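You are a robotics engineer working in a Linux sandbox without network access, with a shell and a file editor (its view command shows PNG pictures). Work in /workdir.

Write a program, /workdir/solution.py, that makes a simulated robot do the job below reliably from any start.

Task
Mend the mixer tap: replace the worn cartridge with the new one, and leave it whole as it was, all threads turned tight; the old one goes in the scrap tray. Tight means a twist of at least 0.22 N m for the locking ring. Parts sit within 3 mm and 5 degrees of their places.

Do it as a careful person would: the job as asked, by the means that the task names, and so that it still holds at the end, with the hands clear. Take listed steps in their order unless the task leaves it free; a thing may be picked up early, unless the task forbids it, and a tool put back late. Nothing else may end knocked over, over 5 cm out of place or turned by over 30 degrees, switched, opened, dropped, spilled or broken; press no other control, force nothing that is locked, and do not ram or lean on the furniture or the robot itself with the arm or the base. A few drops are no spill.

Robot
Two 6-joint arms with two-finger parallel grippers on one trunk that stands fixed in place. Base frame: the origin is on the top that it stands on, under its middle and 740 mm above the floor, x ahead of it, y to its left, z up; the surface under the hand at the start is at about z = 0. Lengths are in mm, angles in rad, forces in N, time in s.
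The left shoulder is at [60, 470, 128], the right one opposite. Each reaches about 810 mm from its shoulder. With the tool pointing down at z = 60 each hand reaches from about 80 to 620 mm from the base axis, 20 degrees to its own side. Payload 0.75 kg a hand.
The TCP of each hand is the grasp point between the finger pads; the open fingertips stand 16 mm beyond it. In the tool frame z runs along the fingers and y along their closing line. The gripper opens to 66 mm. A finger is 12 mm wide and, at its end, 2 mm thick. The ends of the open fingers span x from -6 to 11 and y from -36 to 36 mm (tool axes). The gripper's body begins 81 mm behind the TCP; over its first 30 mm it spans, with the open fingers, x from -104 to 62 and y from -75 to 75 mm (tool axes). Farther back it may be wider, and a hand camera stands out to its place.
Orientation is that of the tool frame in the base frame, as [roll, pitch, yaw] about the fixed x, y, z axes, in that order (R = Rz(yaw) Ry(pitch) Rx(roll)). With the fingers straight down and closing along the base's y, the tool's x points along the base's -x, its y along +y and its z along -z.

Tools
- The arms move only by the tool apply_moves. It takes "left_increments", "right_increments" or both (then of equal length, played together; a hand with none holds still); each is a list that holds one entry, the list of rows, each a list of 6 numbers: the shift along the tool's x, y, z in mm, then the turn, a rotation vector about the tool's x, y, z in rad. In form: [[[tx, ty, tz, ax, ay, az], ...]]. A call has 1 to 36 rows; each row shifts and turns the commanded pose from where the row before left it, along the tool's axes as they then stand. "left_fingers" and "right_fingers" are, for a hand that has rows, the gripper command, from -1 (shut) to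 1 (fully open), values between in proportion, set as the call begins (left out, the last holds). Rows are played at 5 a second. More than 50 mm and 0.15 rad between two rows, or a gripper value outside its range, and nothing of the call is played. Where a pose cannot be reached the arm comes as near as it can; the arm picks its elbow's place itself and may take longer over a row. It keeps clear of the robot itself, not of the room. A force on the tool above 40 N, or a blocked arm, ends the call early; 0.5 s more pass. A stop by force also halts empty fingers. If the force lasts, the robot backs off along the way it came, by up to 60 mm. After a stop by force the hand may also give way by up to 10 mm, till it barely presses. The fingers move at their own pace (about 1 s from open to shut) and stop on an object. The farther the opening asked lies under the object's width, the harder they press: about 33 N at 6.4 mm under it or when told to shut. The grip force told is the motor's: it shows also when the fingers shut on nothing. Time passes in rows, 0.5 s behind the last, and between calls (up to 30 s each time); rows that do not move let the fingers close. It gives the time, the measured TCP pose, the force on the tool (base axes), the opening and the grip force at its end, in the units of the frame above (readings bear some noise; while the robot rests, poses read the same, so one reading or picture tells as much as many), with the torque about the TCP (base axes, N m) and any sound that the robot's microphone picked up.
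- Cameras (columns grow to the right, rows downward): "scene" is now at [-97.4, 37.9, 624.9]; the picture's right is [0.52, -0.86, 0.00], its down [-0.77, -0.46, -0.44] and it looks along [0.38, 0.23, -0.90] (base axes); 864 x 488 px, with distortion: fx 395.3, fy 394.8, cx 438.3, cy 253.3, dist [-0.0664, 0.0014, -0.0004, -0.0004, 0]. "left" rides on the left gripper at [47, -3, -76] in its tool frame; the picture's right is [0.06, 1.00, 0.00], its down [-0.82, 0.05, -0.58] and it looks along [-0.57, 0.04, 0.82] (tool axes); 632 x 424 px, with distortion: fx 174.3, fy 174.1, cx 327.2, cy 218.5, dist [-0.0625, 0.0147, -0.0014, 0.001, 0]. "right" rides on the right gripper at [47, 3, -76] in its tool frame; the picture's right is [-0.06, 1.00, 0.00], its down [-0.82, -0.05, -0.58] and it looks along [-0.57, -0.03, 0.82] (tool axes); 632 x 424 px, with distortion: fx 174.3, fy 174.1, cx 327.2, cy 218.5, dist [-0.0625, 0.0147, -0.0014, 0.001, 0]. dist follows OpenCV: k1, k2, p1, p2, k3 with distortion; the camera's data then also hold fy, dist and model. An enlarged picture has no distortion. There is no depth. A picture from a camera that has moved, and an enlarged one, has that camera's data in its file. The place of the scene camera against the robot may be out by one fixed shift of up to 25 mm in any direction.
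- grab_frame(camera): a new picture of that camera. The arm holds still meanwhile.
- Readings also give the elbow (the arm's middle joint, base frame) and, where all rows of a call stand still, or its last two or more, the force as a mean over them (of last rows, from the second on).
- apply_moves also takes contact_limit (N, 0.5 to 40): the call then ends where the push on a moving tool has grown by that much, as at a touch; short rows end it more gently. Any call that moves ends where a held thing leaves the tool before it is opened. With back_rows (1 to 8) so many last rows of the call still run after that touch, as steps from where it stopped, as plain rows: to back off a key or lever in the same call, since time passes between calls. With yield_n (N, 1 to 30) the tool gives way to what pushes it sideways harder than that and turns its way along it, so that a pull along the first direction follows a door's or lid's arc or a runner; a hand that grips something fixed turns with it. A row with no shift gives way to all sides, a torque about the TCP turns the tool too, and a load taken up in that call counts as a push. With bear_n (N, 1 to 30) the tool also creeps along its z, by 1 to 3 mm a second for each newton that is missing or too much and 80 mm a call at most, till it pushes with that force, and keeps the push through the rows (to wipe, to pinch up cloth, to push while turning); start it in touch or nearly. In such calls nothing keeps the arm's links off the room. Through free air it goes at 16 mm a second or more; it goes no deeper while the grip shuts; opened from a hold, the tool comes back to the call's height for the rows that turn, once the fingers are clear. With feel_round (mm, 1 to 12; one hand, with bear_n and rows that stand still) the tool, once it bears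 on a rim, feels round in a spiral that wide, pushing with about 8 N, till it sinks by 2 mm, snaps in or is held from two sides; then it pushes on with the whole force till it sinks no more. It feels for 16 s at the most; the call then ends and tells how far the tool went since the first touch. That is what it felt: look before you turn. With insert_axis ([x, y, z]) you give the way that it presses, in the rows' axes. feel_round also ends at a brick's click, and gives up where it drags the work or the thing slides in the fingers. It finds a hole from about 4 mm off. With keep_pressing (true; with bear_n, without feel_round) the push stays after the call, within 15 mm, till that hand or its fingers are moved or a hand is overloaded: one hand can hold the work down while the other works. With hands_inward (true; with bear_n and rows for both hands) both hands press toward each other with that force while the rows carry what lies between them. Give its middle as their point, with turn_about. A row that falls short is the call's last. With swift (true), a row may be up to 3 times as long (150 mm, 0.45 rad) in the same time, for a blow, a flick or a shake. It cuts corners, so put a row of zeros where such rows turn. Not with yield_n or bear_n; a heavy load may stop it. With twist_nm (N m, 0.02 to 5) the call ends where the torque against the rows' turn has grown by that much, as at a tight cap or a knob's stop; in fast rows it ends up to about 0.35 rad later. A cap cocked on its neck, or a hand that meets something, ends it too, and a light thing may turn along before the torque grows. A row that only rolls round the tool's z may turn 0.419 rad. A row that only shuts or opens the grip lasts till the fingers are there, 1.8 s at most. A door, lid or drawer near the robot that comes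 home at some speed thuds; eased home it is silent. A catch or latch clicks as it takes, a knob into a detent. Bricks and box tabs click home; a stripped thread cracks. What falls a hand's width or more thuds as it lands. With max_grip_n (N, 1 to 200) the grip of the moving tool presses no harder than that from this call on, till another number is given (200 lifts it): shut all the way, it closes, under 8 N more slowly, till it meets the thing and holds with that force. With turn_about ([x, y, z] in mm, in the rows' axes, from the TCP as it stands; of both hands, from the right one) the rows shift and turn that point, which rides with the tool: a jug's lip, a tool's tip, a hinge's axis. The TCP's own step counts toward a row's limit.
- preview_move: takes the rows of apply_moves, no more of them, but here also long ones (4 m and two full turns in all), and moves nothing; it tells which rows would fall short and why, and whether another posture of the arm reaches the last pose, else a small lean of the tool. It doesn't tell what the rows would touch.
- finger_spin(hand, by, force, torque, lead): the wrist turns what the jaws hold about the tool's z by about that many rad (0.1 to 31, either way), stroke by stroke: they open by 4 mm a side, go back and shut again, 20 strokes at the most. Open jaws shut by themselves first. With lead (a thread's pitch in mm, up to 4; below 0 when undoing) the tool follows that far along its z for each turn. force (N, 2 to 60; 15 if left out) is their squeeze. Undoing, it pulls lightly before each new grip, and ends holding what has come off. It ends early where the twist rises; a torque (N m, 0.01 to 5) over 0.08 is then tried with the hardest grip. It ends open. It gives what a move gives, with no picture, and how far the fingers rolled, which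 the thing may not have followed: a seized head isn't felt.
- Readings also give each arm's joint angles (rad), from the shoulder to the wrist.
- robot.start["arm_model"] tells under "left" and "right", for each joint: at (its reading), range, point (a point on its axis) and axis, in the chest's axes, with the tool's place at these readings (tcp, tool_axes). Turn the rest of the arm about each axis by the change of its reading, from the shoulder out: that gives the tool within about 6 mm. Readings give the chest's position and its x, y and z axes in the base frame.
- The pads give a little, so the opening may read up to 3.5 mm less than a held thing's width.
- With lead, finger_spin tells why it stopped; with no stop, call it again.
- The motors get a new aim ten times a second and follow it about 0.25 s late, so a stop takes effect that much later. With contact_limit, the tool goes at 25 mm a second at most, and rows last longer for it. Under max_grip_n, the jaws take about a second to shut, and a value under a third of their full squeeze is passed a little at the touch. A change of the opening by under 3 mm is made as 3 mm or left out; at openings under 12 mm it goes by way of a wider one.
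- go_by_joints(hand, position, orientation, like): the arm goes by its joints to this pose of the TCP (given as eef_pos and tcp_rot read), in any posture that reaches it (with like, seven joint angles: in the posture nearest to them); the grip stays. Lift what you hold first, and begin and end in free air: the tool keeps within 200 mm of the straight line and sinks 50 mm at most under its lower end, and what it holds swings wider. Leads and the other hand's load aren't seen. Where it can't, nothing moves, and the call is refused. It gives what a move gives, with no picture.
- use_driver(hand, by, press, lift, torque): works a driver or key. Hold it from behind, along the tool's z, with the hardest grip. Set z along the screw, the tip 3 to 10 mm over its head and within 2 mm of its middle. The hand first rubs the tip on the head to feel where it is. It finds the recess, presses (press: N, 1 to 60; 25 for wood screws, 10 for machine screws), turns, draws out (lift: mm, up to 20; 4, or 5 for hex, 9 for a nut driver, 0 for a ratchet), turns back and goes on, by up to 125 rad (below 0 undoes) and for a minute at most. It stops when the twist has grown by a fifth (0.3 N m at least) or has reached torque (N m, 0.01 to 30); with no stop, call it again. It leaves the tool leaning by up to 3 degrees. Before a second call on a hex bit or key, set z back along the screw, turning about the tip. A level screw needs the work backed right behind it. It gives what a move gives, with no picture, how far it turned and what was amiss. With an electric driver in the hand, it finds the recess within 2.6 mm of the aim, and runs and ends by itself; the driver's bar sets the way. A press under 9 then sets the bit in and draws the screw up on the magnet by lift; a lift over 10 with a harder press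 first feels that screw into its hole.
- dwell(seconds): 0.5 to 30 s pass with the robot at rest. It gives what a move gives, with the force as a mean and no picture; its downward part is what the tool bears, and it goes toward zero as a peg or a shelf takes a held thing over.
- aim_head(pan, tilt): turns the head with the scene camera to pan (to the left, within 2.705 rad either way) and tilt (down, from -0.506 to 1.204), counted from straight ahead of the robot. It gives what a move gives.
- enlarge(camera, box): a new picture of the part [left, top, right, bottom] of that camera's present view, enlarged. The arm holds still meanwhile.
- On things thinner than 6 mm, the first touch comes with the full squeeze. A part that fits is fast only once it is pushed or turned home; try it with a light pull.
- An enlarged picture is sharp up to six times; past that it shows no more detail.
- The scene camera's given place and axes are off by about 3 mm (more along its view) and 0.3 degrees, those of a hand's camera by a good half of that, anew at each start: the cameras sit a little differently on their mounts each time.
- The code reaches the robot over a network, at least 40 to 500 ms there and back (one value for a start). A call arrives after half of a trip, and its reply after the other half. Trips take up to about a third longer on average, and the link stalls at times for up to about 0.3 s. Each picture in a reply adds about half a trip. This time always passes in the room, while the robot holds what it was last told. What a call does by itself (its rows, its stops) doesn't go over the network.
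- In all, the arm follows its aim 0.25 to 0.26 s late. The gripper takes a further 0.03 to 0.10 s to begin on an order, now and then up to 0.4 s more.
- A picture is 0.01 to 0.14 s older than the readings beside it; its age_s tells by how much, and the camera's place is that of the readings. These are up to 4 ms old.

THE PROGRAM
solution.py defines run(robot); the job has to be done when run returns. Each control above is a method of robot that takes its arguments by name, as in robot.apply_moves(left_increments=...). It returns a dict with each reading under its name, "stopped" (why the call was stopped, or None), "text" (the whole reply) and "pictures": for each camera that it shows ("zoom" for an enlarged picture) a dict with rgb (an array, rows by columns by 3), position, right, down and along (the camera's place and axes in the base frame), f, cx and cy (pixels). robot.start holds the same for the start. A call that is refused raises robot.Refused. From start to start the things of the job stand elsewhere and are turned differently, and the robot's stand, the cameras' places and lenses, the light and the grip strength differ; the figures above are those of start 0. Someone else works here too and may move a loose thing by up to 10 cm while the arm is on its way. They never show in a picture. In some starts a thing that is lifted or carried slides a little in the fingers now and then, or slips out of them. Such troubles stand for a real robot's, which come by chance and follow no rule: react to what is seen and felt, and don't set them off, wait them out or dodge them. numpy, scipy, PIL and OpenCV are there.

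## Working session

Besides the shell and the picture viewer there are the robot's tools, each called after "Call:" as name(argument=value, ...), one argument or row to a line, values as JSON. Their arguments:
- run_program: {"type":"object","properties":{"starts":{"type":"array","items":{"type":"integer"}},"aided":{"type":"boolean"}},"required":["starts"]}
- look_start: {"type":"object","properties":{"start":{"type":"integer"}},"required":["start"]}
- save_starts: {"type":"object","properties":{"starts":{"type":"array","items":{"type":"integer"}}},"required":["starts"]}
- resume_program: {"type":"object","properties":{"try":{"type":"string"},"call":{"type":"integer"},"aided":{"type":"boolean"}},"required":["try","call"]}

Start 0 reads:
clock: 0.0
left_eef_pos: [286.3, 305.6, 351.4]
left_tcp_rot: [3.136, -0.007, 3.141]
left_force: [-0.4, 0.2, 0.2]
left_torque: [0.02, 0.04, -0.01]
left_gripper_width: 66.0
left_gripper_force: 0.1
left_joint angles: [0.628, -0.178, 0.0, 1.347, 0.0, 1.981, 0.628]
left_elbow: [63.9, 466.9, 434.0]
right_eef_pos: [300.7, -470.0, 326.3]
right_tcp_rot: [-3.14, -0.007, -3.138]
right_force: [0.2, 0.1, 0.1]
right_torque: [-0.05, -0.01, -0.01]
right_gripper_width: 66.0
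right_gripper_force: 0.0
right_joint angles: [0.002, -0.335, 0.0, 1.583, -0.002, 1.901, -0.003]
right_elbow: [18.1, -469.9, 431.1]
chest position: [0.0, 0.1, 128.1]
chest axes: [[1.0, 0.0, 0.0], [0.0, 1.0, 0.0], [0.0, 0.0, 1.0]]
head pan, tilt: [0.545, 1.114]
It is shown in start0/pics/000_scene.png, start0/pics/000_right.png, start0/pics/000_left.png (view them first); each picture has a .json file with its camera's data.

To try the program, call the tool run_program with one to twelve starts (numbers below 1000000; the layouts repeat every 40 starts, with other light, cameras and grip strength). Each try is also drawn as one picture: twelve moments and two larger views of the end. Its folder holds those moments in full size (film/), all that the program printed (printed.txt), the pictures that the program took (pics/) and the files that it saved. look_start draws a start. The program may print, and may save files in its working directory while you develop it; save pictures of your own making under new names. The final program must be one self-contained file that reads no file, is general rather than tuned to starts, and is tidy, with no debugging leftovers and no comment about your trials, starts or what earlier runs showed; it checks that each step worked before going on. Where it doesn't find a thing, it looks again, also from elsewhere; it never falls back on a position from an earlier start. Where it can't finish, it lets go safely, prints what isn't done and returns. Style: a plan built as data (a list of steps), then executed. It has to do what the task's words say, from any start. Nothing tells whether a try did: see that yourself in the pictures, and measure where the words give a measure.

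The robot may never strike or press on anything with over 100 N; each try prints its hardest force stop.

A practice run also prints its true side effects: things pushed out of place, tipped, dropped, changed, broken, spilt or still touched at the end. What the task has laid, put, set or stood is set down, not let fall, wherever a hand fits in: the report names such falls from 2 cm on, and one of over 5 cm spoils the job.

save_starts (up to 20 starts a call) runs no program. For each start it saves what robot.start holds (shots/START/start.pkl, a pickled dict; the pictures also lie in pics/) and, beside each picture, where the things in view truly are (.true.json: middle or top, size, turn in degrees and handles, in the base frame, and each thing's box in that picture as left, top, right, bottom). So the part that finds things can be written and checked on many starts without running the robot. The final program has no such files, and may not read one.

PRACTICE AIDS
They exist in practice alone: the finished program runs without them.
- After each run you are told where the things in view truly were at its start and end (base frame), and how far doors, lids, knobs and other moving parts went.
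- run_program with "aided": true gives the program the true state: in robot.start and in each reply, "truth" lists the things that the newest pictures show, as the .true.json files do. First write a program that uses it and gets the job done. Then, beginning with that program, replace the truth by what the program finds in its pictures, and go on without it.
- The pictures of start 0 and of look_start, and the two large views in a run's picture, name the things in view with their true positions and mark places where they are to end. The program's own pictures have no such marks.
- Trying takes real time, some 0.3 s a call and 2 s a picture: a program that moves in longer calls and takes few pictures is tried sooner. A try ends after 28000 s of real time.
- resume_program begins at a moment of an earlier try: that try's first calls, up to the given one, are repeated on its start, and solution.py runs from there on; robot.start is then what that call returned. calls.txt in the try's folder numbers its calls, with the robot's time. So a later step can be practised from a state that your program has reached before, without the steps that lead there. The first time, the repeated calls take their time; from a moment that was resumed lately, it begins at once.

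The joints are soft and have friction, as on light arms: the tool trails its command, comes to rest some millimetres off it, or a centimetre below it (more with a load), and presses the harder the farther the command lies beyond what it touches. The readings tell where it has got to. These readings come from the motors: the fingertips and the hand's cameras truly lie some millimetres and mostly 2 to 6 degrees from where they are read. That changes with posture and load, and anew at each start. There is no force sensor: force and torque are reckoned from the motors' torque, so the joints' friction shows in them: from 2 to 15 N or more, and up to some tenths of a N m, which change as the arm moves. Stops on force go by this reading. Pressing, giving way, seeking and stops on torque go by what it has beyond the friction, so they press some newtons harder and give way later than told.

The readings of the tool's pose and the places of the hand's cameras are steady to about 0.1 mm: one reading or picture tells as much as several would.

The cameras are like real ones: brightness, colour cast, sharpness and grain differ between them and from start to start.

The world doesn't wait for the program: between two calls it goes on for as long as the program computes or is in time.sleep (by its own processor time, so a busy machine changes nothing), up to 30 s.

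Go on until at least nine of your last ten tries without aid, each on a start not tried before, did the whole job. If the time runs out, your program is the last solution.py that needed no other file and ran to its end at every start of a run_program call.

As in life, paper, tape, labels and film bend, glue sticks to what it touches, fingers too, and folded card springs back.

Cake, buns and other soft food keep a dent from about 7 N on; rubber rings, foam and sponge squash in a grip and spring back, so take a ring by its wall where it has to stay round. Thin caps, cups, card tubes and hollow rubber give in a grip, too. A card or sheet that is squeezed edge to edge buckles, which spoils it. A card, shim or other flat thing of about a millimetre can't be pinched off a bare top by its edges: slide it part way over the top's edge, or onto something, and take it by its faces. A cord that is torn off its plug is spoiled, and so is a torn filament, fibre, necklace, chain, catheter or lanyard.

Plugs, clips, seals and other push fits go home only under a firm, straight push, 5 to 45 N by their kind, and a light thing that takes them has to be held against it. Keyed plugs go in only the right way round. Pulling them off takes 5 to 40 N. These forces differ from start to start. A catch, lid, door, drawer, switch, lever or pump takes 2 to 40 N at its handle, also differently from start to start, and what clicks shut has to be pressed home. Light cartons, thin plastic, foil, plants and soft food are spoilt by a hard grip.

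```bash
cd /workdir; ls -laR . | head -50; cat start0/pics/*.json; nproc; python3 -c "import cv2, scipy, numpy; print(cv2.__version__, scipy.__version__, numpy.__version__)"
```

```text
.:
total 16
drwxr-xr-x  4 agent agent 4096 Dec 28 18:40 .
drwxr-xr-x 22 root  root  4096 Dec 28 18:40 ..
drwxr-xr-x  2 agent agent 4096 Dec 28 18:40 pics
drwxr-xr-x  3 agent agent 4096 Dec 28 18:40 start0

./pics:
total 8
drwxr-xr-x 2 agent agent 4096 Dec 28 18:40 .
drwxr-xr-x 4 agent agent 4096 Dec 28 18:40 ..

./start0:
total 12
drwxr-xr-x 3 agent agent 4096 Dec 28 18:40 .
drwxr-xr-x 4 agent agent 4096 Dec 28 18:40 ..
drwxr-xr-x 2 agent agent 4096 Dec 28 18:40 pics

./start0/pics:
total 1356
drwxr-xr-x 2 agent agent   4096 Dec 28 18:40 .
drwxr-xr-x 3 agent agent   4096 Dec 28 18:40 ..
-rw-r--r-- 1 agent agent    270 Jan  1  1970 000_left.json
-rw-r--r-- 1 agent agent 369742 Jan  1  1970 000_left.png
-rw-r--r-- 1 agent agent    275 Jan  1  1970 000_right.json
-rw-r--r-- 1 agent agent 374198 Jan  1  1970 000_right.png
-rw-r--r-- 1 agent agent    274 Jan  1  1970 000_scene.json
-rw-r--r-- 1 agent agent 615477 Jan  1  1970 000_scene.png
{"position": [240.7, 303.7, 427.6], "right": [-0.0606, 0.9982, 0.0066], "down": [0.8202, 0.046, 0.5703], "along": [0.5688, 0.04, -0.8215], "f": 174.3, "cx": 327.2, "cy": 218.5, "fy": 174.1, "dist": [-0.0625, 0.0147, -0.0014, 0.001, 0], "model": "radial", "age_s": 0.027}{"position": [254.1, -467.5, 402.2], "right": [0.0551, 0.9984, -0.0018], "down": [0.8209, -0.0443, 0.5693], "along": [0.5684, -0.033, -0.8221], "f": 174.3, "cx": 327.2, "cy": 218.5, "fy": 174.1, "dist": [-0.0625, 0.0147, -0.0014, 0.001, 0], "model": "radial", "age_s": 0.046}{"position": [-97.4, 37.9, 624.9], "right": [0.5181, -0.8553, 0.0], "down": [-0.7673, -0.4648, -0.4417], "along": [0.3778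, 0.2289, -0.8972], "f": 395.3, "cx": 438.3, "cy": 253.3, "fy": 394.8, "dist": [-0.0664, 0.0014, -0.0004, -0.0004, 0], "model": "radial", "age_s": 0.027}2
4.12.0 1.16.1 2.3.5
```

View /workdir/start0/pics/000_scene.png

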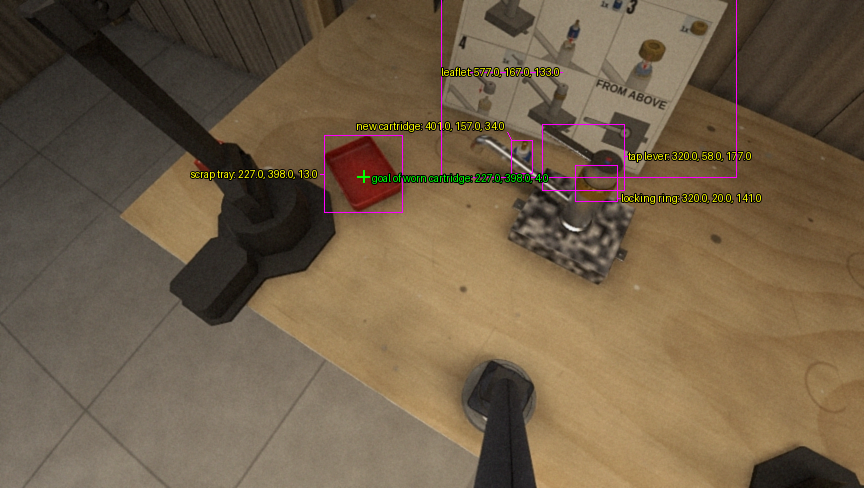

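View /workdir/start0/pics/000_left.png

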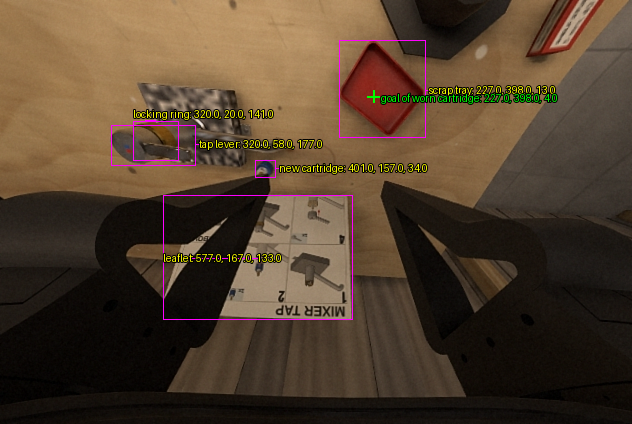

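View /workdir/start0/pics/000_right.png

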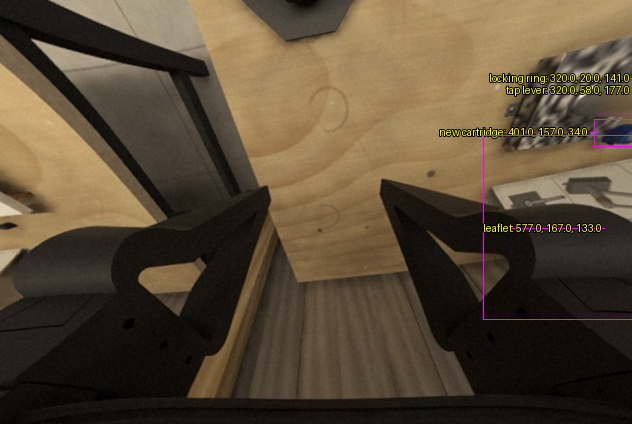

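Call:
save_starts(
  starts=[0,1,2,3,4,5,6,7,8,9,10,11,12,13,14,15,16,17,18,19],
)

```text
shots/0: start.pkl, pics/000_scene.true.json, pics/000_right.true.json, pics/000_left.true.json
shots/1: start.pkl, pics/000_scene.true.json, pics/000_right.true.json, pics/000_left.true.json
shots/2: start.pkl, pics/000_scene.true.json, pics/000_right.true.json, pics/000_left.true.json
shots/3: start.pkl, pics/000_scene.true.json, pics/000_right.true.json, pics/000_left.true.json
shots/4: start.pkl, pics/000_scene.true.json, pics/000_right.true.json, pics/000_left.true.json
shots/5: start.pkl, pics/000_scene.true.json, pics/000_right.true.json, pics/000_left.true.json
shots/6: start.pkl, pics/000_scene.true.json, pics/000_right.true.json, pics/000_left.true.json
shots/7: start.pkl, pics/000_scene.true.json, pics/000_right.true.json, pics/000_left.true.json
shots/8: start.pkl, pics/000_scene.true.json, pics/000_right.true.json, pics/000_left.true.json
shots/9: start.pkl, pics/000_scene.true.json, pics/000_right.true.json, pics/000_left.true.json
shots/10: start.pkl, pics/000_scene.true.json, pics/000_right.true.json, pics/000_left.true.json
shots/11: start.pkl, pics/000_scene.true.json, pics/000_right.true.json, pics/000_left.true.json
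shots/12: start.pkl, pics/000_scene.true.json, pics/000_right.true.json, pics/000_left.true.json
shots/13: start.pkl, pics/000_scene.true.json, pics/000_right.true.json, pics/000_left.true.json
shots/14: start.pkl, pics/000_scene.true.json, pics/000_right.true.json, pics/000_left.true.json
shots/15: start.pkl, pics/000_scene.true.json, pics/000_right.true.json, pics/000_left.true.json
shots/16: start.pkl, pics/000_scene.true.json, pics/000_right.true.json, pics/000_left.true.json
shots/17: start.pkl, pics/000_scene.true.json, pics/000_right.true.json, pics/000_left.true.json
shots/18: start.pkl, pics/000_scene.true.json, pics/000_right.true.json, pics/000_left.true.json
shots/19: start.pkl, pics/000_scene.true.json, pics/000_right.true.json, pics/000_left.true.json
```

```bash
cd /workdir; cat > solution.py <<'EOF'
import numpy as np
def run(robot):
    s = robot.start
    for k,v in s.items():
        if k!='pictures': print(k, v)
    print([m for m in dir(robot) if not m.startswith('_')])
    r = robot.aim_head(pan=0.25, tilt=0.7)
    print(r['text'])
    r = robot.grab_frame(camera='scene')
    print(r['text'], r.keys(), r['pictures']['scene'].keys())
    for box in ([300,50,600,220],[300,150,600,320],[360,250,560,420]):
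        r = robot.enlarge(camera='scene', box=box)
        print(r['text'], {k:(v if k!='rgb' else v.shape) for k,v in r['pictures']['zoom'].items()})
EOF
```

```text
(no output)
```

Call:
run_program(
  starts=[0],
  aided=true,
)

```text
start 0: the program ran to its end; ended at 2 s after 5 calls; force stops 0; side effects: none; picture: runs/002_start0/film.png
truly, at the start (base frame, mm): new cartridge middle [401.0, 157.0, 34.0], turned 57.0 degrees; locking ring middle [320.0, 20.0, 141.0], turned -90.0 degrees; tap lever middle [320.0, 58.0, 177.0], turned -90.0 degrees; tray top [227.0, 398.0, 4.0], turned -119.0 degrees; scrap tray middle [227.0, 398.0, 13.0], turned -119.0 degrees; leaflet middle [577.0, 167.0, 133.0], turned -85.0 degrees
truly, at the end (base frame, mm): new cartridge middle [401.0, 157.0, 34.0], turned 57.0 degrees; locking ring middle [320.0, 20.0, 141.0], turned -90.0 degrees; tap lever middle [320.0, 58.0, 177.0], turned -90.0 degrees; tray top [227.0, 398.0, 4.0], turned -119.0 degrees; scrap tray middle [227.0, 398.0, 13.0], turned -119.0 degrees; leaflet middle [577.0, 167.0, 133.0], turned -85.0 degrees
4, -0.00384], 'range': [[-3.05433, 3.05433], [-1.81514, 1.22173], [0.0, 0.0], [0.03491, 3.10669], [-3.05433, 3.05433], [-1.8326, 2.19911], [-3.05433, 3.05433]], 'point': [[60.0, -470.0, -48.0], [60.0, -470.0, 0.0], [60.0, -470.0, 0.0], [17.6, -470.1, 302.9], [207.3, -469.8, 366.3], [302.1, -469.7, 398.0], [301.3, -469.8, 293.2]], 'axis': [[0.0, 0.0, 1.0], [-0.0012, 1.0, 0.0], [0.0, 0.0, 0.0], [-0.0012, 1.0, 0.0], [0.9485, 0.0012, 0.3167], [-0.0008, 1.0, -0.0013], [-0.0077, -0.0013, -1.0]], 'slides': [False, False, False, False, False, False, False], 'tcp': [300.7, -470.0, 198.2], 'tool_axes': [[-1.0, -0.0039, 0.0069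], [-0.0039, 1.0, -0.0013], [-0.0069, -0.0013, -1.0]]}}
['Refused', 'start']
clock: 1.4
left_eef_pos: [286.2, 305.4, 351.5]
left_tcp_rot: [3.133, -0.004, -3.141]
left_force: [-1.3, 3.0, -2.6]
left_torque: [-0.19, -0.15, -0.03]
left_gripper_width: 66.0
left_gripper_force: 0.1
left_joint angles: [0.632, -0.178, 0.0, 1.347, -0.003, 1.981, 0.628]
left_elbow: [63.9, 466.9, 434.0]
right_eef_pos: [300.7, -470.1, 326.3]
right_tcp_rot: [-3.14, -0.007, -3.138]
right_force: [-0.8, -0.8, -0.7]
right_torque: [0.09, 0.03, 0.04]
right_gripper_width: 66.0
right_gripper_force: 0.0
right_joint angles: [0.002, -0.335, 0.0, 1.583, -0.002, 1.901, -0.003]
right_elbow: [18.1, -469.9, 431.1]
chest position: [0.0, 0.1, 128.1]
chest axes: [[1.0, 0.0, 0.0], [0.0, 1.0, 0.0], [0.0, 0.0, 1.0]]
head pan, tilt: [0.248, 0.698]
taken dict_keys(['stopped', 'text', 'taken', 'truth', 'pictures']) dict_keys(['position', 'right', 'down', 'along', 'f', 'cx', 'cy', 'fy', 'dist', 'model', 'age_s', 'rgb'])
2.76 times; it has an f, cx and cy of its own {'position': array([-59.1,  25.6, 662.2]), 'right': array([ 0.2456, -0.9694,  0.    ]), 'down': array([-0.6233, -0.158 , -0.7658]), 'along': array([ 0.7424,  0.1881, -0.643 ]), 'f': 1089.4, 'cx': 397.7, 'cy': 578.2, 'age_s': 0.024, 'rgb': (486, 864, 3)}
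2.81 times; it has an f, cx and cy of its own {'position': array([-59.1,  25.6, 662.2]), 'right': array([ 0.2456, -0.9694,  0.    ]), 'down': array([-0.6233, -0.1579, -0.7658]), 'along': array([ 0.7424,  0.1881, -0.643 ]), 'f': 1112.2, 'cx': 397.7, 'cy': 295.7, 'age_s': 0.023, 'rgb': (486, 864, 3)}
2.80 times; it has an f, cx and cy of its own {'position': array([-59. ,  25.6, 662.2]), 'right': array([ 0.2456, -0.9694,  0.    ]), 'down': array([-0.6233, -0.1579, -0.7658]), 'along': array([ 0.7424,  0.1881, -0.643 ]), 'f': 1107.9, 'cx': 369.3, 'cy': 9.2, 'age_s': 0.037, 'rgb': (486, 864, 3)}
```

```bash
cd /workdir; ls -R runs/002_start0; cat runs/002_start0/printed.txt | head -60; cat runs/002_start0/calls.txt; cat shots/0/pics/*.true.json
```

```text
runs/002_start0:
calls.txt
film
film.png
pics
printed.txt
solution.py

runs/002_start0/film:
00_0s.png
01_0s.png
02_0s.png
03_1s.png
04_1s.png
05_1s.png
06_1s.png
07_1s.png
08_1s.png
09_2s.png
10_2s.png
11_2s.png

runs/002_start0/pics:
000_left.json
000_left.png
000_right.json
000_right.png
000_scene.json
000_scene.png
002_scene.json
002_scene.png
003_zoom.json
003_zoom.png
004_zoom.json
004_zoom.png
005_zoom.json
005_zoom.png
stopped None
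text clock: 0.0
left_eef_pos: [286.3, 305.6, 351.4]
left_tcp_rot: [3.136, -0.007, 3.141]
left_force: [-0.4, 0.2, 0.2]
left_torque: [0.02, 0.04, -0.01]
left_gripper_width: 66.0
left_gripper_force: 0.1
left_joint angles: [0.628, -0.178, 0.0, 1.347, 0.0, 1.981, 0.628]
left_elbow: [63.9, 466.9, 434.0]
right_eef_pos: [300.7, -470.0, 326.3]
right_tcp_rot: [-3.14, -0.007, -3.138]
right_force: [0.2, 0.1, 0.1]
right_torque: [-0.05, -0.01, -0.01]
right_gripper_width: 66.0
right_gripper_force: 0.0
right_joint angles: [0.002, -0.335, 0.0, 1.583, -0.002, 1.901, -0.003]
right_elbow: [18.1, -469.9, 431.1]
chest position: [0.0, 0.1, 128.1]
chest axes: [[1.0, 0.0, 0.0], [0.0, 1.0, 0.0], [0.0, 0.0, 1.0]]
head pan, tilt: [0.545, 1.114]
clock 0.0
left_eef_pos [286.3, 305.6, 351.4]
left_tcp_rot [3.136, -0.007, 3.141]
left_force [-0.4, 0.2, 0.2]
left_torque [0.02, 0.04, -0.01]
left_gripper_width 66.0
left_gripper_force 0.1
left_joint angles [0.628, -0.178, 0.0, 1.347, 0.0, 1.981, 0.628]
left_elbow [63.9, 466.9, 434.0]
right_eef_pos [300.7, -470.0, 326.3]
right_tcp_rot [-3.14, -0.007, -3.138]
right_force [0.2, 0.1, 0.1]
right_torque [-0.05, -0.01, -0.01]
right_gripper_width 66.0
right_gripper_force 0.0
right_joint angles [0.002, -0.335, 0.0, 1.583, -0.002, 1.901, -0.003]
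right_elbow [18.1, -469.9, 431.1]
chest position [0.0, 0.1, 128.1]
chest axes [[1.0, 0.0, 0.0], [0.0, 1.0, 0.0], [0.0, 0.0, 1.0]]
head pan, tilt [0.545, 1.114]
truth [{'name': 'new cartridge', 'centre': [401.0, 157.0, 34.0], 'size': [35.0, 41.0, 68.0], 'yaw': 57.0, 'tilt': 0, 'foot_top_z': [0.0, 68.0]}, {'name': 'locking ring', 'centre': [320.0, 20.0, 141.0], 'size': [52.0, 52.0, 24.0], 'yaw': -90.0, 'tilt': 0, 'foot_top_z': [129.0, 153.0]}, {'name': 'tap lever', 'centre': [320.0, 58.0, 177.0], 'size': [121.0, 45.0, 45.0], 'yaw': -90.0, 'tilt': 0, 'foot_top_z': [155.0, 200.0]}, {'name': 'tray', 'top': [227.0, 398.0, 4.0], 'size': [134.0, 94.0], 'yaw': -119.0}, {'name': 'scrap tray', 'centre': [227.0, 398.0, 13.0], 'size': [140.0, 100.0, 25.0], 'yaw': -119.0, 'tilt': 0, 'foot_top_z': [0.0, 25.0]}, {'name': 'leaflet', 'centre': [577.0, 167.0, 133.0], 'size': [420.0, 193.0, 265.0], 'yaw': -85.0, 'tilt': 0, 'foot_top_z': [0.0, 265.0]}]
arm_model {'left': {'at': [0.62867, -0.17872, 0.00017, 1.34827, -0.0007, 1.9813, 0.62779], 'range': [[-3.05433, 3.05433], [-1.81514, 1.22173], [0.0, 0.0], [0.03491, 3.10669], [-3.05433, 3.05433], [-1.8326, 2.19911], [-3.05433, 3.05433]], 'point': [[60.0, 470.0, -48.0], [60.0, 470.0, 0.0], [60.0, 470.0, 0.0], [64.3, 466.9, 305.8], [213.2, 358.6, 384.0], [287.6, 304.5, 423.0], [286.9, 305.1, 318.3]], 'axis': [[0.0, 0.0, -1.0], [0.588, 0.8088, 0.0], [0.0, 0.0, 0.0], [0.588, 0.8088, 0.0], [-0.7446, 0.5413, -0.3906], [0.5878, 0.809, 0.0007], [0.0071, -0.006, 1.0]], 'slides': [False, False, False, False, False, False, False], 'tcp': [286.3, 305.7, 223.3], 'tool_axes': [[-1.0, -0.0002, 0.0063], [-0.0002, 1.0, 0.006], [-0.0063, 0.006, -1.0]]}, 'right': {'at': [0.00122, -0.3351, 0.0, 1.58371, -0.0014, 1.90084, -0.00384], 'range': [[-3.05433, 3.05433],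 [-1.81514, 1.22173], [0.0, 0.0], [0.03491, 3.10669], [-3.05433, 3.05433], [-1.8326, 2.19911], [-3.05433, 3.05433]], 'point': [[60.0, -470.0, -48.0], [60.0, -470.0, 0.0], [60.0, -470.0, 0.0], [17.6, -470.1, 302.9], [207.3, -469.8, 366.3], [302.1, -469.7, 398.0], [301.3, -469.8, 293.2]], 'axis': [[0.0, 0.0, 1.0], [-0.0012, 1.0, 0.0], [0.0, 0.0, 0.0], [-0.0012, 1.0, 0.0], [0.9485, 0.0012, 0.3167], [-0.0008, 1.0, -0.0013], [-0.0077, -0.0013, -1.0]], 'slides': [False, False, False, False, False, False, False], 'tcp': [300.7, -470.0, 198.2], 'tool_axes': [[-1.0, -0.0039, 0.0069], [-0.0039, 1.0, -0.0013], [-0.0069, -0.0013, -1.0]]}}
['Refused', 'start']
clock: 1.4
left_eef_pos: [286.2, 305.4, 351.5]
left_tcp_rot: [3.133, -0.004, -3.141]
left_force: [-1.3, 3.0, -2.6]
left_torque: [-0.19, -0.15, -0.03]
left_gripper_width: 66.0
left_gripper_force: 0.1
left_joint angles: [0.632, -0.178, 0.0, 1.347, -0.003, 1.981, 0.628]
left_elbow: [63.9, 466.9, 434.0]
right_eef_pos: [300.7, -470.1, 326.3]
right_tcp_rot: [-3.14, -0.007, -3.138]
right_force: [-0.8, -0.8, -0.7]
right_torque: [0.09, 0.03, 0.04]
right_gripper_width: 66.0
right_gripper_force: 0.0
right_joint angles: [0.002, -0.335, 0.0, 1.583, -0.002, 1.901, -0.003]
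1 1.4 s aim_head
2 1.4 s grab_frame
3 1.5 s enlarge
4 1.6 s enlarge
5 1.7 s enlarge
{"time_s": 0.0, "things": [{"name": "new cartridge", "centre": [401.0, 157.0, 34.0], "size": [35.0, 41.0, 68.0], "yaw": 57.0, "tilt": 0, "foot_top_z": [0.0, 68.0], "box": [255, 160, 275, 177]}, {"name": "locking ring", "centre": [320.0, 20.0, 141.0], "size": [52.0, 52.0, 24.0], "yaw": -90.0, "tilt": 0, "foot_top_z": [129.0, 153.0], "box": [133, 121, 178, 160]}, {"name": "tap lever", "centre": [320.0, 58.0, 177.0], "size": [121.0, 45.0, 45.0], "yaw": -90.0, "tilt": 0, "foot_top_z": [155.0, 200.0], "box": [111, 125, 195, 165]}, {"name": "tray", "top": [227.0, 398.0, 4.0], "size": [134.0, 94.0], "yaw": -119.0}, {"name": "scrap tray", "centre": [227.0, 398.0, 13.0], "size": [140.0, 100.0, 25.0], "yaw": -119.0, "tilt": 0, "foot_top_z": [0.0, 25.0], "box": [339, 40, 425, 137]}, {"name": "leaflet", "centre": [577.0, 167.0, 133.0], "size": [420.0, 193.0, 265.0], "yaw": -85.0, "tilt": 0, "foot_top_z": [0.0, 265.0], "box": [163, 195, 352, 319]}]}{"time_s": 0.0, "things": [{"name": "new cartridge", "centre": [401.0, 157.0, 34.0], "size": [35.0, 41.0, 68.0], "yaw": 57.0, "tilt": 0, "foot_top_z": [0.0, 68.0], "box": [594, 119, 677, 146]}, {"name": "locking ring", "centre": [320.0, 20.0, 141.0], "size": [52.0, 52.0, 24.0], "yaw": -90.0, "tilt": 0, "foot_top_z": [129.0, 153.0], "box": [659, 38, 808, 119]}, {"name": "tap lever", "centre": [320.0, 58.0, 177.0], "size": [121.0, 45.0, 45.0], "yaw": -90.0, "tilt": 0, "foot_top_z": [155.0, 200.0], "box": [715, 52, 803, 113]}, {"name": "tray", "top": [227.0, 398.0, 4.0], "size": [134.0, 94.0], "yaw": -119.0}, {"name": "scrap tray", "centre": [227.0, 398.0, 13.0], "size": [140.0, 100.0, 25.0], "yaw": -119.0, "tilt": 0, "foot_top_z": [0.0, 25.0]}, {"name": "leaflet",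 "centre": [577.0, 167.0, 133.0], "size": [420.0, 193.0, 265.0], "yaw": -85.0, "tilt": 0, "foot_top_z": [0.0, 265.0], "box": [483, 135, 784, 319]}]}{"time_s": 0.0, "things": [{"name": "new cartridge", "centre": [401.0, 157.0, 34.0], "size": [35.0, 41.0, 68.0], "yaw": 57.0, "tilt": 0, "foot_top_z": [0.0, 68.0], "box": [511, 140, 532, 173]}, {"name": "locking ring", "centre": [320.0, 20.0, 141.0], "size": [52.0, 52.0, 24.0], "yaw": -90.0, "tilt": 0, "foot_top_z": [129.0, 153.0], "box": [575, 165, 617, 201]}, {"name": "tap lever", "centre": [320.0, 58.0, 177.0], "size": [121.0, 45.0, 45.0], "yaw": -90.0, "tilt": 0, "foot_top_z": [155.0, 200.0], "box": [542, 124, 624, 190]}, {"name": "tray", "top": [227.0, 398.0, 4.0], "size": [134.0, 94.0], "yaw": -119.0}, {"name": "scrap tray", "centre": [227.0, 398.0, 13.0], "size": [140.0, 100.0, 25.0], "yaw": -119.0, "tilt": 0, "foot_top_z": [0.0, 25.0], "box": [324, 135, 402, 212]}, {"name": "leaflet", "centre": [577.0, 167.0, 133.0], "size": [420.0, 193.0, 265.0], "yaw": -85.0, "tilt": 0, "foot_top_z": [0.0, 265.0], "box": [441, -33, 736, 177]}]}
```

View /workdir/runs/002_start0/pics/002_scene.png

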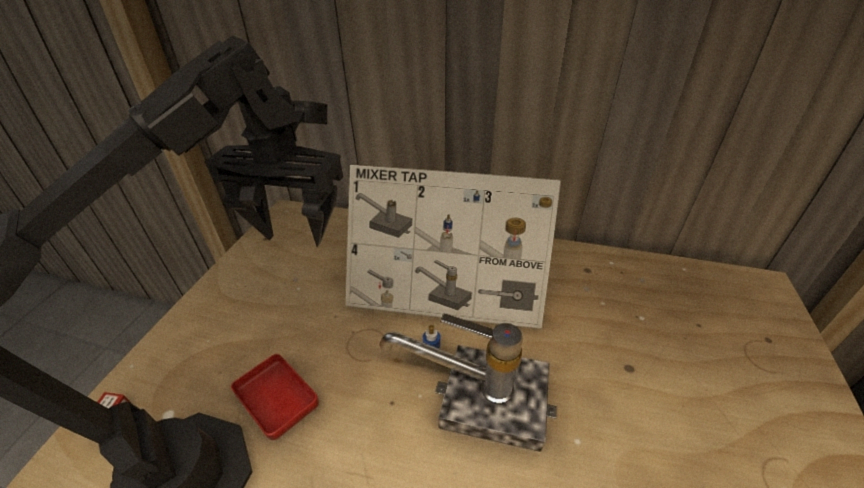

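View /workdir/runs/002_start0/pics/004_zoom.png

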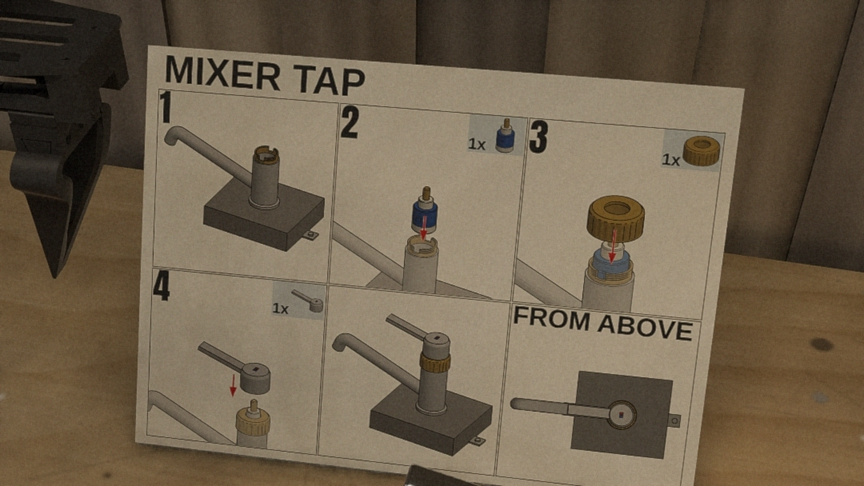

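View /workdir/runs/002_start0/pics/005_zoom.png

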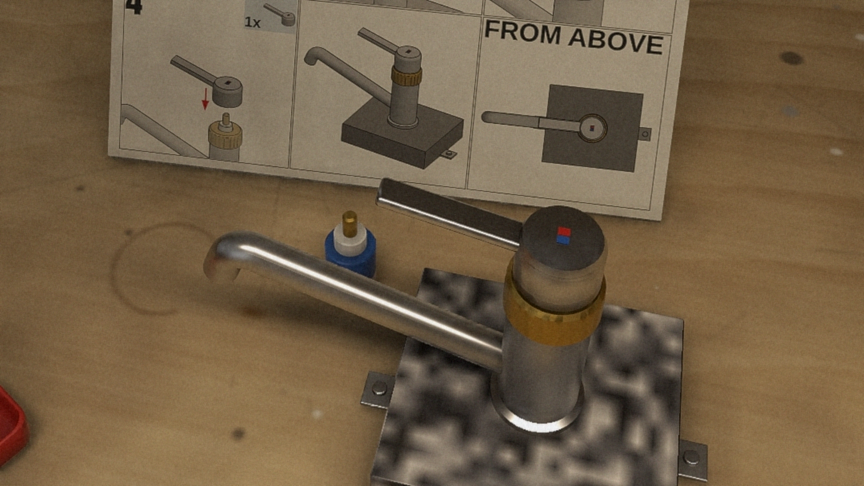

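View /workdir/runs/002_start0/film.png

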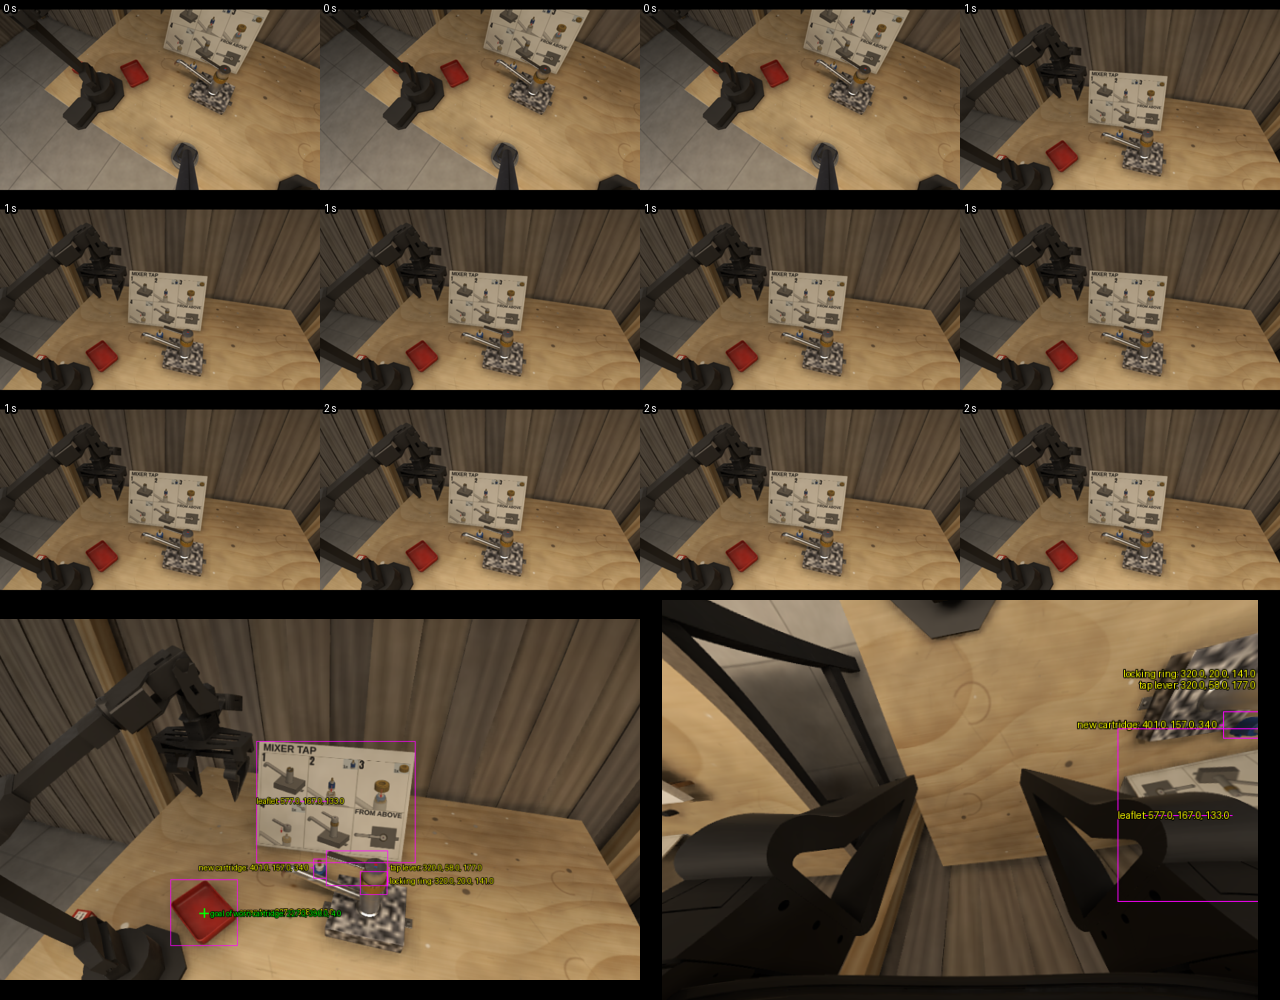

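```bash
cd /workdir; cat > solution.py <<'EOF'
import numpy as np
def run(robot):
    r = robot.aim_head(pan=0.25, tilt=0.7)
    for box in ([350,180,420,240],[410,190,490,260],[480,190,560,260],[345,245,420,310],[410,250,480,315],[475,255,545,320],[400,310,460,365],[430,300,540,410]):
        r = robot.enlarge(camera='scene', box=box)
        print(r['text'], {k:(v if k!='rgb' else v.shape) for k,v in r['pictures']['zoom'].items()})
EOF
cat > /workdir/survey.py <<'EOF'
import json,glob,pickle,numpy as np
for s in range(40):
    try: d=pickle.load(open(f'shots/{s}/start.pkl','rb'))
    except Exception as e: continue
    T={}
    for c in ('scene','left','right'):
        for t in json.load(open(f'shots/{s}/pics/000_{c}.true.json'))['things']: T[t['name']]=t
    print(s, d['left_eef_pos'], d['right_eef_pos'], d['head pan, tilt'], d['chest position'])
    for n,t in T.items():
        if n!='tray': print('    ',n,t.get('centre'),t['size'],t['yaw'],t.get('foot_top_z'))
EOF
python3 survey.py
```

```text
0 [286.3, 305.6, 351.4] [300.7, -470.0, 326.3] [0.545, 1.114] [0.0, 0.1, 128.1]
     new cartridge [401.0, 157.0, 34.0] [35.0, 41.0, 68.0] 57.0 [0.0, 68.0]
     locking ring [320.0, 20.0, 141.0] [52.0, 52.0, 24.0] -90.0 [129.0, 153.0]
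     tap lever [320.0, 58.0, 177.0] [121.0, 45.0, 45.0] -90.0 [155.0, 200.0]
     scrap tray [227.0, 398.0, 13.0] [140.0, 100.0, 25.0] -119.0 [0.0, 25.0]
     leaflet [577.0, 167.0, 133.0] [420.0, 193.0, 265.0] -85.0 [0.0, 265.0]
1 [253.6, 141.7, 350.1] [300.5, -469.9, 326.5] [-0.138, 1.072] [0.0, -0.1, 128.1]
     new cartridge [260.0, -45.0, 34.0] [35.0, 41.0, 68.0] 21.0 [0.0, 68.0]
     locking ring [130.0, 130.0, 141.0] [52.0, 52.0, 24.0] 90.0 [129.0, 153.0]
     tap lever [130.0, 92.0, 177.0] [121.0, 45.0, 45.0] 90.0 [155.0, 200.0]
     shelf stud box [340.0, -520.0, 14.0] [65.0, 42.0, 28.0] 8.0 [0.0, 28.0]
     scrap tray [115.0, -262.0, 13.0] [140.0, 100.0, 25.0] 89.0 [0.0, 25.0]
2 [299.5, 292.7, 351.0] [300.3, -469.8, 326.0] [0.185, 1.136] [0.1, 0.1, 127.9]
     new cartridge [186.0, 109.0, 34.0] [35.0, 41.0, 68.0] -157.0 [0.0, 68.0]
     locking ring [320.0, 20.0, 141.0] [52.0, 52.0, 24.0] -90.0 [129.0, 153.0]
     tap lever [320.0, 58.0, 177.0] [121.0, 45.0, 45.0] -90.0 [155.0, 200.0]
     scrap tray [257.0, 315.0, 13.0] [140.0, 100.0, 25.0] 1.0 [0.0, 25.0]
     leaflet [578.0, 78.0, 133.0] [420.0, 193.0, 265.0] -77.0 [0.0, 265.0]
3 [270.8, 227.8, 351.1] [300.5, -470.2, 326.1] [0.559, 1.11] [-0.1, 0.1, 128.0]
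     new cartridge [165.0, 53.0, 34.0] [35.0, 41.0, 68.0] -118.0 [0.0, 68.0]
     locking ring [320.0, 20.0, 141.0] [52.0, 52.0, 24.0] -90.0 [129.0, 153.0]
     tap lever [320.0, 58.0, 177.0] [121.0, 45.0, 45.0] -90.0 [155.0, 200.0]
     scrap tray [161.0, 272.0, 13.0] [140.0, 100.0, 25.0] 89.0 [0.0, 25.0]
     leaflet [552.0, 92.0, 133.0] [420.0, 193.0, 265.0] -72.0 [0.0, 265.0]
4 [258.4, 329.2, 351.5] [300.4, -470.1, 326.4] [-0.049, 1.155] [-0.1, 0.2, 127.9]
     new cartridge [89.0, 113.0, 34.0] [35.0, 41.0, 68.0] 2.0 [0.0, 68.0]
     locking ring [170.0, -30.0, 141.0] [52.0, 52.0, 24.0] -90.0 [129.0, 153.0]
     tap lever [170.0, 8.0, 177.0] [121.0, 45.0, 45.0] -90.0 [155.0, 200.0]
     scrap tray [116.0, 251.0, 13.0] [140.0, 100.0, 25.0] -83.0 [0.0, 25.0]
5 [264.0, 325.4, 351.7] [300.6, -469.7, 326.5] [0.63, 1.051] [0.0, -0.0, 127.9]
     new cartridge [102.0, 237.0, 34.0] [35.0, 41.0, 68.0] -61.0 [0.0, 68.0]
     locking ring [320.0, 20.0, 141.0] [52.0, 52.0, 24.0] -90.0 [129.0, 153.0]
     tap lever [320.0, 58.0, 177.0] [121.0, 45.0, 45.0] -90.0 [155.0, 200.0]
     scrap tray [287.0, 282.0, 13.0] [140.0, 100.0, 25.0] -49.0 [0.0, 25.0]
6 [308.8, 283.3, 351.0] [300.6, -470.0, 326.0] [0.36, 0.848] [-0.1, 0.1, 128.0]
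     new cartridge [169.0, 197.0, 34.0] [35.0, 41.0, 68.0] 134.0 [0.0, 68.0]
     locking ring [320.0, 20.0, 141.0] [52.0, 52.0, 24.0] -90.0 [129.0, 153.0]
     tap lever [320.0, 58.0, 177.0] [121.0, 45.0, 45.0] -90.0 [155.0, 200.0]
     scrap tray [310.0, 290.0, 13.0] [140.0, 100.0, 25.0] -55.0 [0.0, 25.0]
7 [287.3, 305.4, 351.6] [300.6, -469.8, 326.0] [0.073, 1.073] [0.0, -0.1, 127.9]
     new cartridge [67.0, 171.0, 34.0] [35.0, 41.0, 68.0] 161.0 [0.0, 68.0]
     locking ring [170.0, -30.0, 141.0] [52.0, 52.0, 24.0] -90.0 [129.0, 153.0]
     tap lever [170.0, 8.0, 177.0] [121.0, 45.0, 45.0] -90.0 [155.0, 200.0]
     scrap tray [202.0, 343.0, 13.0] [140.0, 100.0, 25.0] -121.0 [0.0, 25.0]
8 [275.4, 315.0, 352.1] [300.5, -470.2, 326.1] [0.534, 1.18] [0.1, -0.2, 128.1]
     new cartridge [75.0, 299.0, 34.0] [35.0, 41.0, 68.0] -66.0 [0.0, 68.0]
     locking ring [170.0, -30.0, 141.0] [52.0, 52.0, 24.0] -90.0 [129.0, 153.0]
     tap lever [170.0, 8.0, 177.0] [121.0, 45.0, 45.0] -90.0 [155.0, 200.0]
     leaflet [383.0, 68.0, 133.0] [420.0, 193.0, 265.0] -75.0 [0.0, 265.0]
     scrap tray [54.0, 147.0, 13.0] [140.0, 100.0, 25.0] -15.0 [0.0, 25.0]
9 [296.4, 418.6, 351.8] [300.8, -470.2, 326.1] [0.236, 1.119] [0.1, 0.1, 127.9]
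     new cartridge [60.0, 233.0, 34.0] [35.0, 41.0, 68.0] -3.0 [0.0, 68.0]
     locking ring [170.0, -30.0, 141.0] [52.0, 52.0, 24.0] -90.0 [129.0, 153.0]
     tap lever [170.0, 8.0, 177.0] [121.0, 45.0, 45.0] -90.0 [155.0, 200.0]
     scrap tray [217.0, 315.0, 13.0] [140.0, 100.0, 25.0] -71.0 [0.0, 25.0]
10 [308.5, 418.7, 351.3] [300.1, -469.9, 326.4] [0.286, 0.967] [0.0, 0.1, 128.1]
     new cartridge [191.0, 194.0, 34.0] [35.0, 41.0, 68.0] 179.0 [0.0, 68.0]
     locking ring [220.0, 20.0, 141.0] [52.0, 52.0, 24.0] -90.0 [129.0, 153.0]
     tap lever [220.0, 58.0, 177.0] [121.0, 45.0, 45.0] -90.0 [155.0, 200.0]
     scrap tray [331.0, 407.0, 13.0] [140.0, 100.0, 25.0] -59.0 [0.0, 25.0]
11 [285.7, 306.0, 351.7] [300.2, -469.6, 326.5] [0.473, 0.944] [0.0, 0.2, 128.2]
     new cartridge [191.0, 366.0, 34.0] [35.0, 41.0, 68.0] -80.0 [0.0, 68.0]
     locking ring [320.0, 20.0, 141.0] [52.0, 52.0, 24.0] -90.0 [129.0, 153.0]
     tap lever [320.0, 58.0, 177.0] [121.0, 45.0, 45.0] -90.0 [155.0, 200.0]
     scrap tray [326.0, 263.0, 13.0] [140.0, 100.0, 25.0] -76.0 [0.0, 25.0]
     leaflet [600.0, 130.0, 133.0] [420.0, 193.0, 265.0] -81.0 [0.0, 265.0]
12 [269.6, 391.6, 351.8] [300.5, -469.7, 326.0] [0.311, 1.201] [-0.0, 0.1, 127.9]
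     new cartridge [163.0, 41.0, 34.0] [35.0, 41.0, 68.0] 60.0 [0.0, 68.0]
     locking ring [80.0, 180.0, 141.0] [52.0, 52.0, 24.0] 90.0 [129.0, 153.0]
     tap lever [80.0, 142.0, 177.0] [121.0, 45.0, 45.0] 90.0 [155.0, 200.0]
     shelf stud box [290.0, -470.0, 14.0] [65.0, 42.0, 28.0] 8.0 [0.0, 28.0]
13 [258.9, 398.5, 351.7] [300.5, -469.7, 325.9] [0.086, 1.002] [-0.0, 0.1, 128.1]
     new cartridge [61.0, 242.0, 34.0] [35.0, 41.0, 68.0] -179.0 [0.0, 68.0]
     locking ring [170.0, -30.0, 141.0] [52.0, 52.0, 24.0] -90.0 [129.0, 153.0]
     tap lever [170.0, 8.0, 177.0] [121.0, 45.0, 45.0] -90.0 [155.0, 200.0]
     scrap tray [285.0, 341.0, 13.0] [140.0, 100.0, 25.0] -73.0 [0.0, 25.0]
14 [317.4, 476.2, 352.2] [300.6, -470.0, 325.9] [-0.236, 1.18] [0.1, -0.0, 127.9]
     new cartridge [191.0, 91.0, 34.0] [35.0, 41.0, 68.0] 134.0 [0.0, 68.0]
     locking ring [80.0, 180.0, 141.0] [52.0, 52.0, 24.0] 90.0 [129.0, 153.0]
     tap lever [80.0, 142.0, 177.0] [121.0, 45.0, 45.0] 90.0 [155.0, 200.0]
     shelf stud box [290.0, -470.0, 14.0] [65.0, 42.0, 28.0] 8.0 [0.0, 28.0]
15 [312.3, 389.8, 351.5] [300.5, -469.7, 326.3] [-0.075, 1.112] [-0.1, 0.0, 128.0]
     new cartridge [165.0, 11.0, 34.0] [35.0, 41.0, 68.0] 34.0 [0.0, 68.0]
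     locking ring [80.0, 180.0, 141.0] [52.0, 52.0, 24.0] 90.0 [129.0, 153.0]
     tap lever [80.0, 142.0, 177.0] [121.0, 45.0, 45.0] 90.0 [155.0, 200.0]
     shelf stud box [290.0, -470.0, 14.0] [65.0, 42.0, 28.0] 8.0 [0.0, 28.0]
16 [281.6, 310.3, 351.1] [300.6, -470.0, 326.1] [0.36, 1.073] [-0.0, -0.1, 128.1]
     new cartridge [9.0, 281.0, 34.0] [35.0, 41.0, 68.0] 69.0 [0.0, 68.0]
     locking ring [170.0, -30.0, 141.0] [52.0, 52.0, 24.0] -90.0 [129.0, 153.0]
     tap lever [170.0, 8.0, 177.0] [121.0, 45.0, 45.0] -90.0 [155.0, 200.0]
     scrap tray [160.0, 239.0, 13.0] [140.0, 100.0, 25.0] -97.0 [0.0, 25.0]
17 [271.8, 318.8, 351.3] [300.0, -470.0, 326.2] [0.665, 1.086] [-0.2, -0.1, 127.9]
     new cartridge [58.0, 119.0, 34.0] [35.0, 41.0, 68.0] 26.0 [0.0, 68.0]
     locking ring [170.0, -30.0, 141.0] [52.0, 52.0, 24.0] -90.0 [129.0, 153.0]
     tap lever [170.0, 8.0, 177.0] [121.0, 45.0, 45.0] -90.0 [155.0, 200.0]
     scrap tray [195.0, 278.0, 13.0] [140.0, 100.0, 25.0] 31.0 [0.0, 25.0]
18 [240.5, 342.9, 352.5] [300.6, -469.6, 325.9] [0.349, 0.82] [0.2, -0.0, 128.1]
     new cartridge [240.0, 222.0, 34.0] [35.0, 41.0, 68.0] 131.0 [0.0, 68.0]
     locking ring [320.0, 20.0, 141.0] [52.0, 52.0, 24.0] -90.0 [129.0, 153.0]
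     tap lever [320.0, 58.0, 177.0] [121.0, 45.0, 45.0] -90.0 [155.0, 200.0]
     scrap tray [224.0, 399.0, 13.0] [140.0, 100.0, 25.0] -115.0 [0.0, 25.0]
19 [276.7, 351.6, 351.4] [300.3, -470.0, 326.1] [0.276, 1.08] [0.0, 0.1, 127.9]
     new cartridge [30.0, 112.0, 34.0] [35.0, 41.0, 68.0] 8.0 [0.0, 68.0]
     locking ring [170.0, -30.0, 141.0] [52.0, 52.0, 24.0] -90.0 [129.0, 153.0]
     tap lever [170.0, 8.0, 177.0] [121.0, 45.0, 45.0] -90.0 [155.0, 200.0]
     scrap tray [145.0, 229.0, 13.0] [140.0, 100.0, 25.0] -75.0 [0.0, 25.0]
     leaflet [369.0, 58.0, 133.0] [420.0, 193.0, 265.0] -88.0 [0.0, 265.0]
```

Call:
run_program(
  starts=[0],
  aided=true,
)

```text
start 0: the program ran to its end; ended at 2 s after 9 calls; force stops 0; side effects: none; picture: runs/003_start0/film.png
truly, at the start (base frame, mm): new cartridge middle [401.0, 157.0, 34.0], turned 57.0 degrees; locking ring middle [320.0, 20.0, 141.0], turned -90.0 degrees; tap lever middle [320.0, 58.0, 177.0], turned -90.0 degrees; tray top [227.0, 398.0, 4.0], turned -119.0 degrees; scrap tray middle [227.0, 398.0, 13.0], turned -119.0 degrees; leaflet middle [577.0, 167.0, 133.0], turned -85.0 degrees
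truly, at the end (base frame, mm): new cartridge middle [401.0, 157.0, 34.0], turned 57.0 degrees; locking ring middle [320.0, 20.0, 141.0], turned -90.0 degrees; tap lever middle [320.0, 58.0, 177.0], turned -90.0 degrees; tray top [227.0, 398.0, 4.0], turned -119.0 degrees; scrap tray middle [227.0, 398.0, 13.0], turned -119.0 degrees; leaflet middle [577.0, 167.0, 133.0], turned -85.0 degrees
8.04 times; it has an f, cx and cy of its own {'position': array([-59.1,  25.6, 662.1]), 'right': array([ 0.2463, -0.9692,  0.    ]), 'down': array([-0.6241, -0.1586, -0.7651]), 'along': array([ 0.7415,  0.1884, -0.644 ]), 'f': 3176.9, 'cx': 862.1, 'cy': 593.2, 'age_s': 0.017, 'rgb': (486, 864, 3)}
6.92 times; it has an f, cx and cy of its own {'position': array([-59.1,  25.6, 662.1]), 'right': array([ 0.2462, -0.9692,  0.    ]), 'down': array([-0.6241, -0.1586, -0.7651]), 'along': array([ 0.7415,  0.1884, -0.6439]), 'f': 2735.0, 'cx': 350.7, 'cy': 439.7, 'age_s': 0.023, 'rgb': (486, 864, 3)}
6.89 times; it has an f, cx and cy of its own {'position': array([-59.1,  25.6, 662.1]), 'right': array([ 0.2462, -0.9692,  0.    ]), 'down': array([-0.6241, -0.1585, -0.7651]), 'along': array([ 0.7416,  0.1884, -0.6439]), 'f': 2723.7, 'cx': -134.7, 'cy': 439.8, 'age_s': 0.037, 'rgb': (486, 864, 3)}
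7.44 times; it has an f, cx and cy of its own {'position': array([-59.1,  25.6, 662.1]), 'right': array([ 0.2462, -0.9692,  0.    ]), 'down': array([-0.6241, -0.1585, -0.7651]), 'along': array([ 0.7416,  0.1884, -0.6439]), 'f': 2939.4, 'cx': 848.5, 'cy': 61.7, 'age_s': 0.026, 'rgb': (486, 864, 3)}
7.45 times; it has an f, cx and cy of its own {'position': array([-59.1,  25.6, 662.1]), 'right': array([ 0.2462, -0.9692,  0.    ]), 'down': array([-0.6241, -0.1585, -0.7651]), 'along': array([ 0.7416,  0.1884, -0.6439]), 'f': 2943.8, 'cx': 381.7, 'cy': 24.6, 'age_s': 0.04, 'rgb': (486, 864, 3)}
7.41 times; it has an f, cx and cy of its own {'position': array([-59.1,  25.6, 662.1]), 'right': array([ 0.2462, -0.9692,  0.    ]), 'down': array([-0.6241, -0.1585, -0.7651]), 'along': array([ 0.7416,  0.1884, -0.6439]), 'f': 2930.7, 'cx': -102.7, 'cy': -12.4, 'age_s': 0.019, 'rgb': (486, 864, 3)}
8.74 times; it has an f, cx and cy of its own {'position': array([-59.1,  25.6, 662.1]), 'right': array([ 0.2462, -0.9692,  0.    ]), 'down': array([-0.6241, -0.1585, -0.7651]), 'along': array([ 0.7416,  0.1884, -0.6439]), 'f': 3456.1, 'cx': 505.0, 'cy': -497.6, 'age_s': 0.043, 'rgb': (486, 864, 3)}
4.32 times; it has an f, cx and cy of its own {'position': array([-59.1,  25.6, 662.1]), 'right': array([ 0.2462, -0.9692,  0.    ]), 'down': array([-0.6241, -0.1585, -0.7651]), 'along': array([ 0.7416,  0.1884, -0.6439]), 'f': 1707.0, 'cx': 226.9, 'cy': -202.3, 'age_s': 0.022, 'rgb': (486, 864, 3)}
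```

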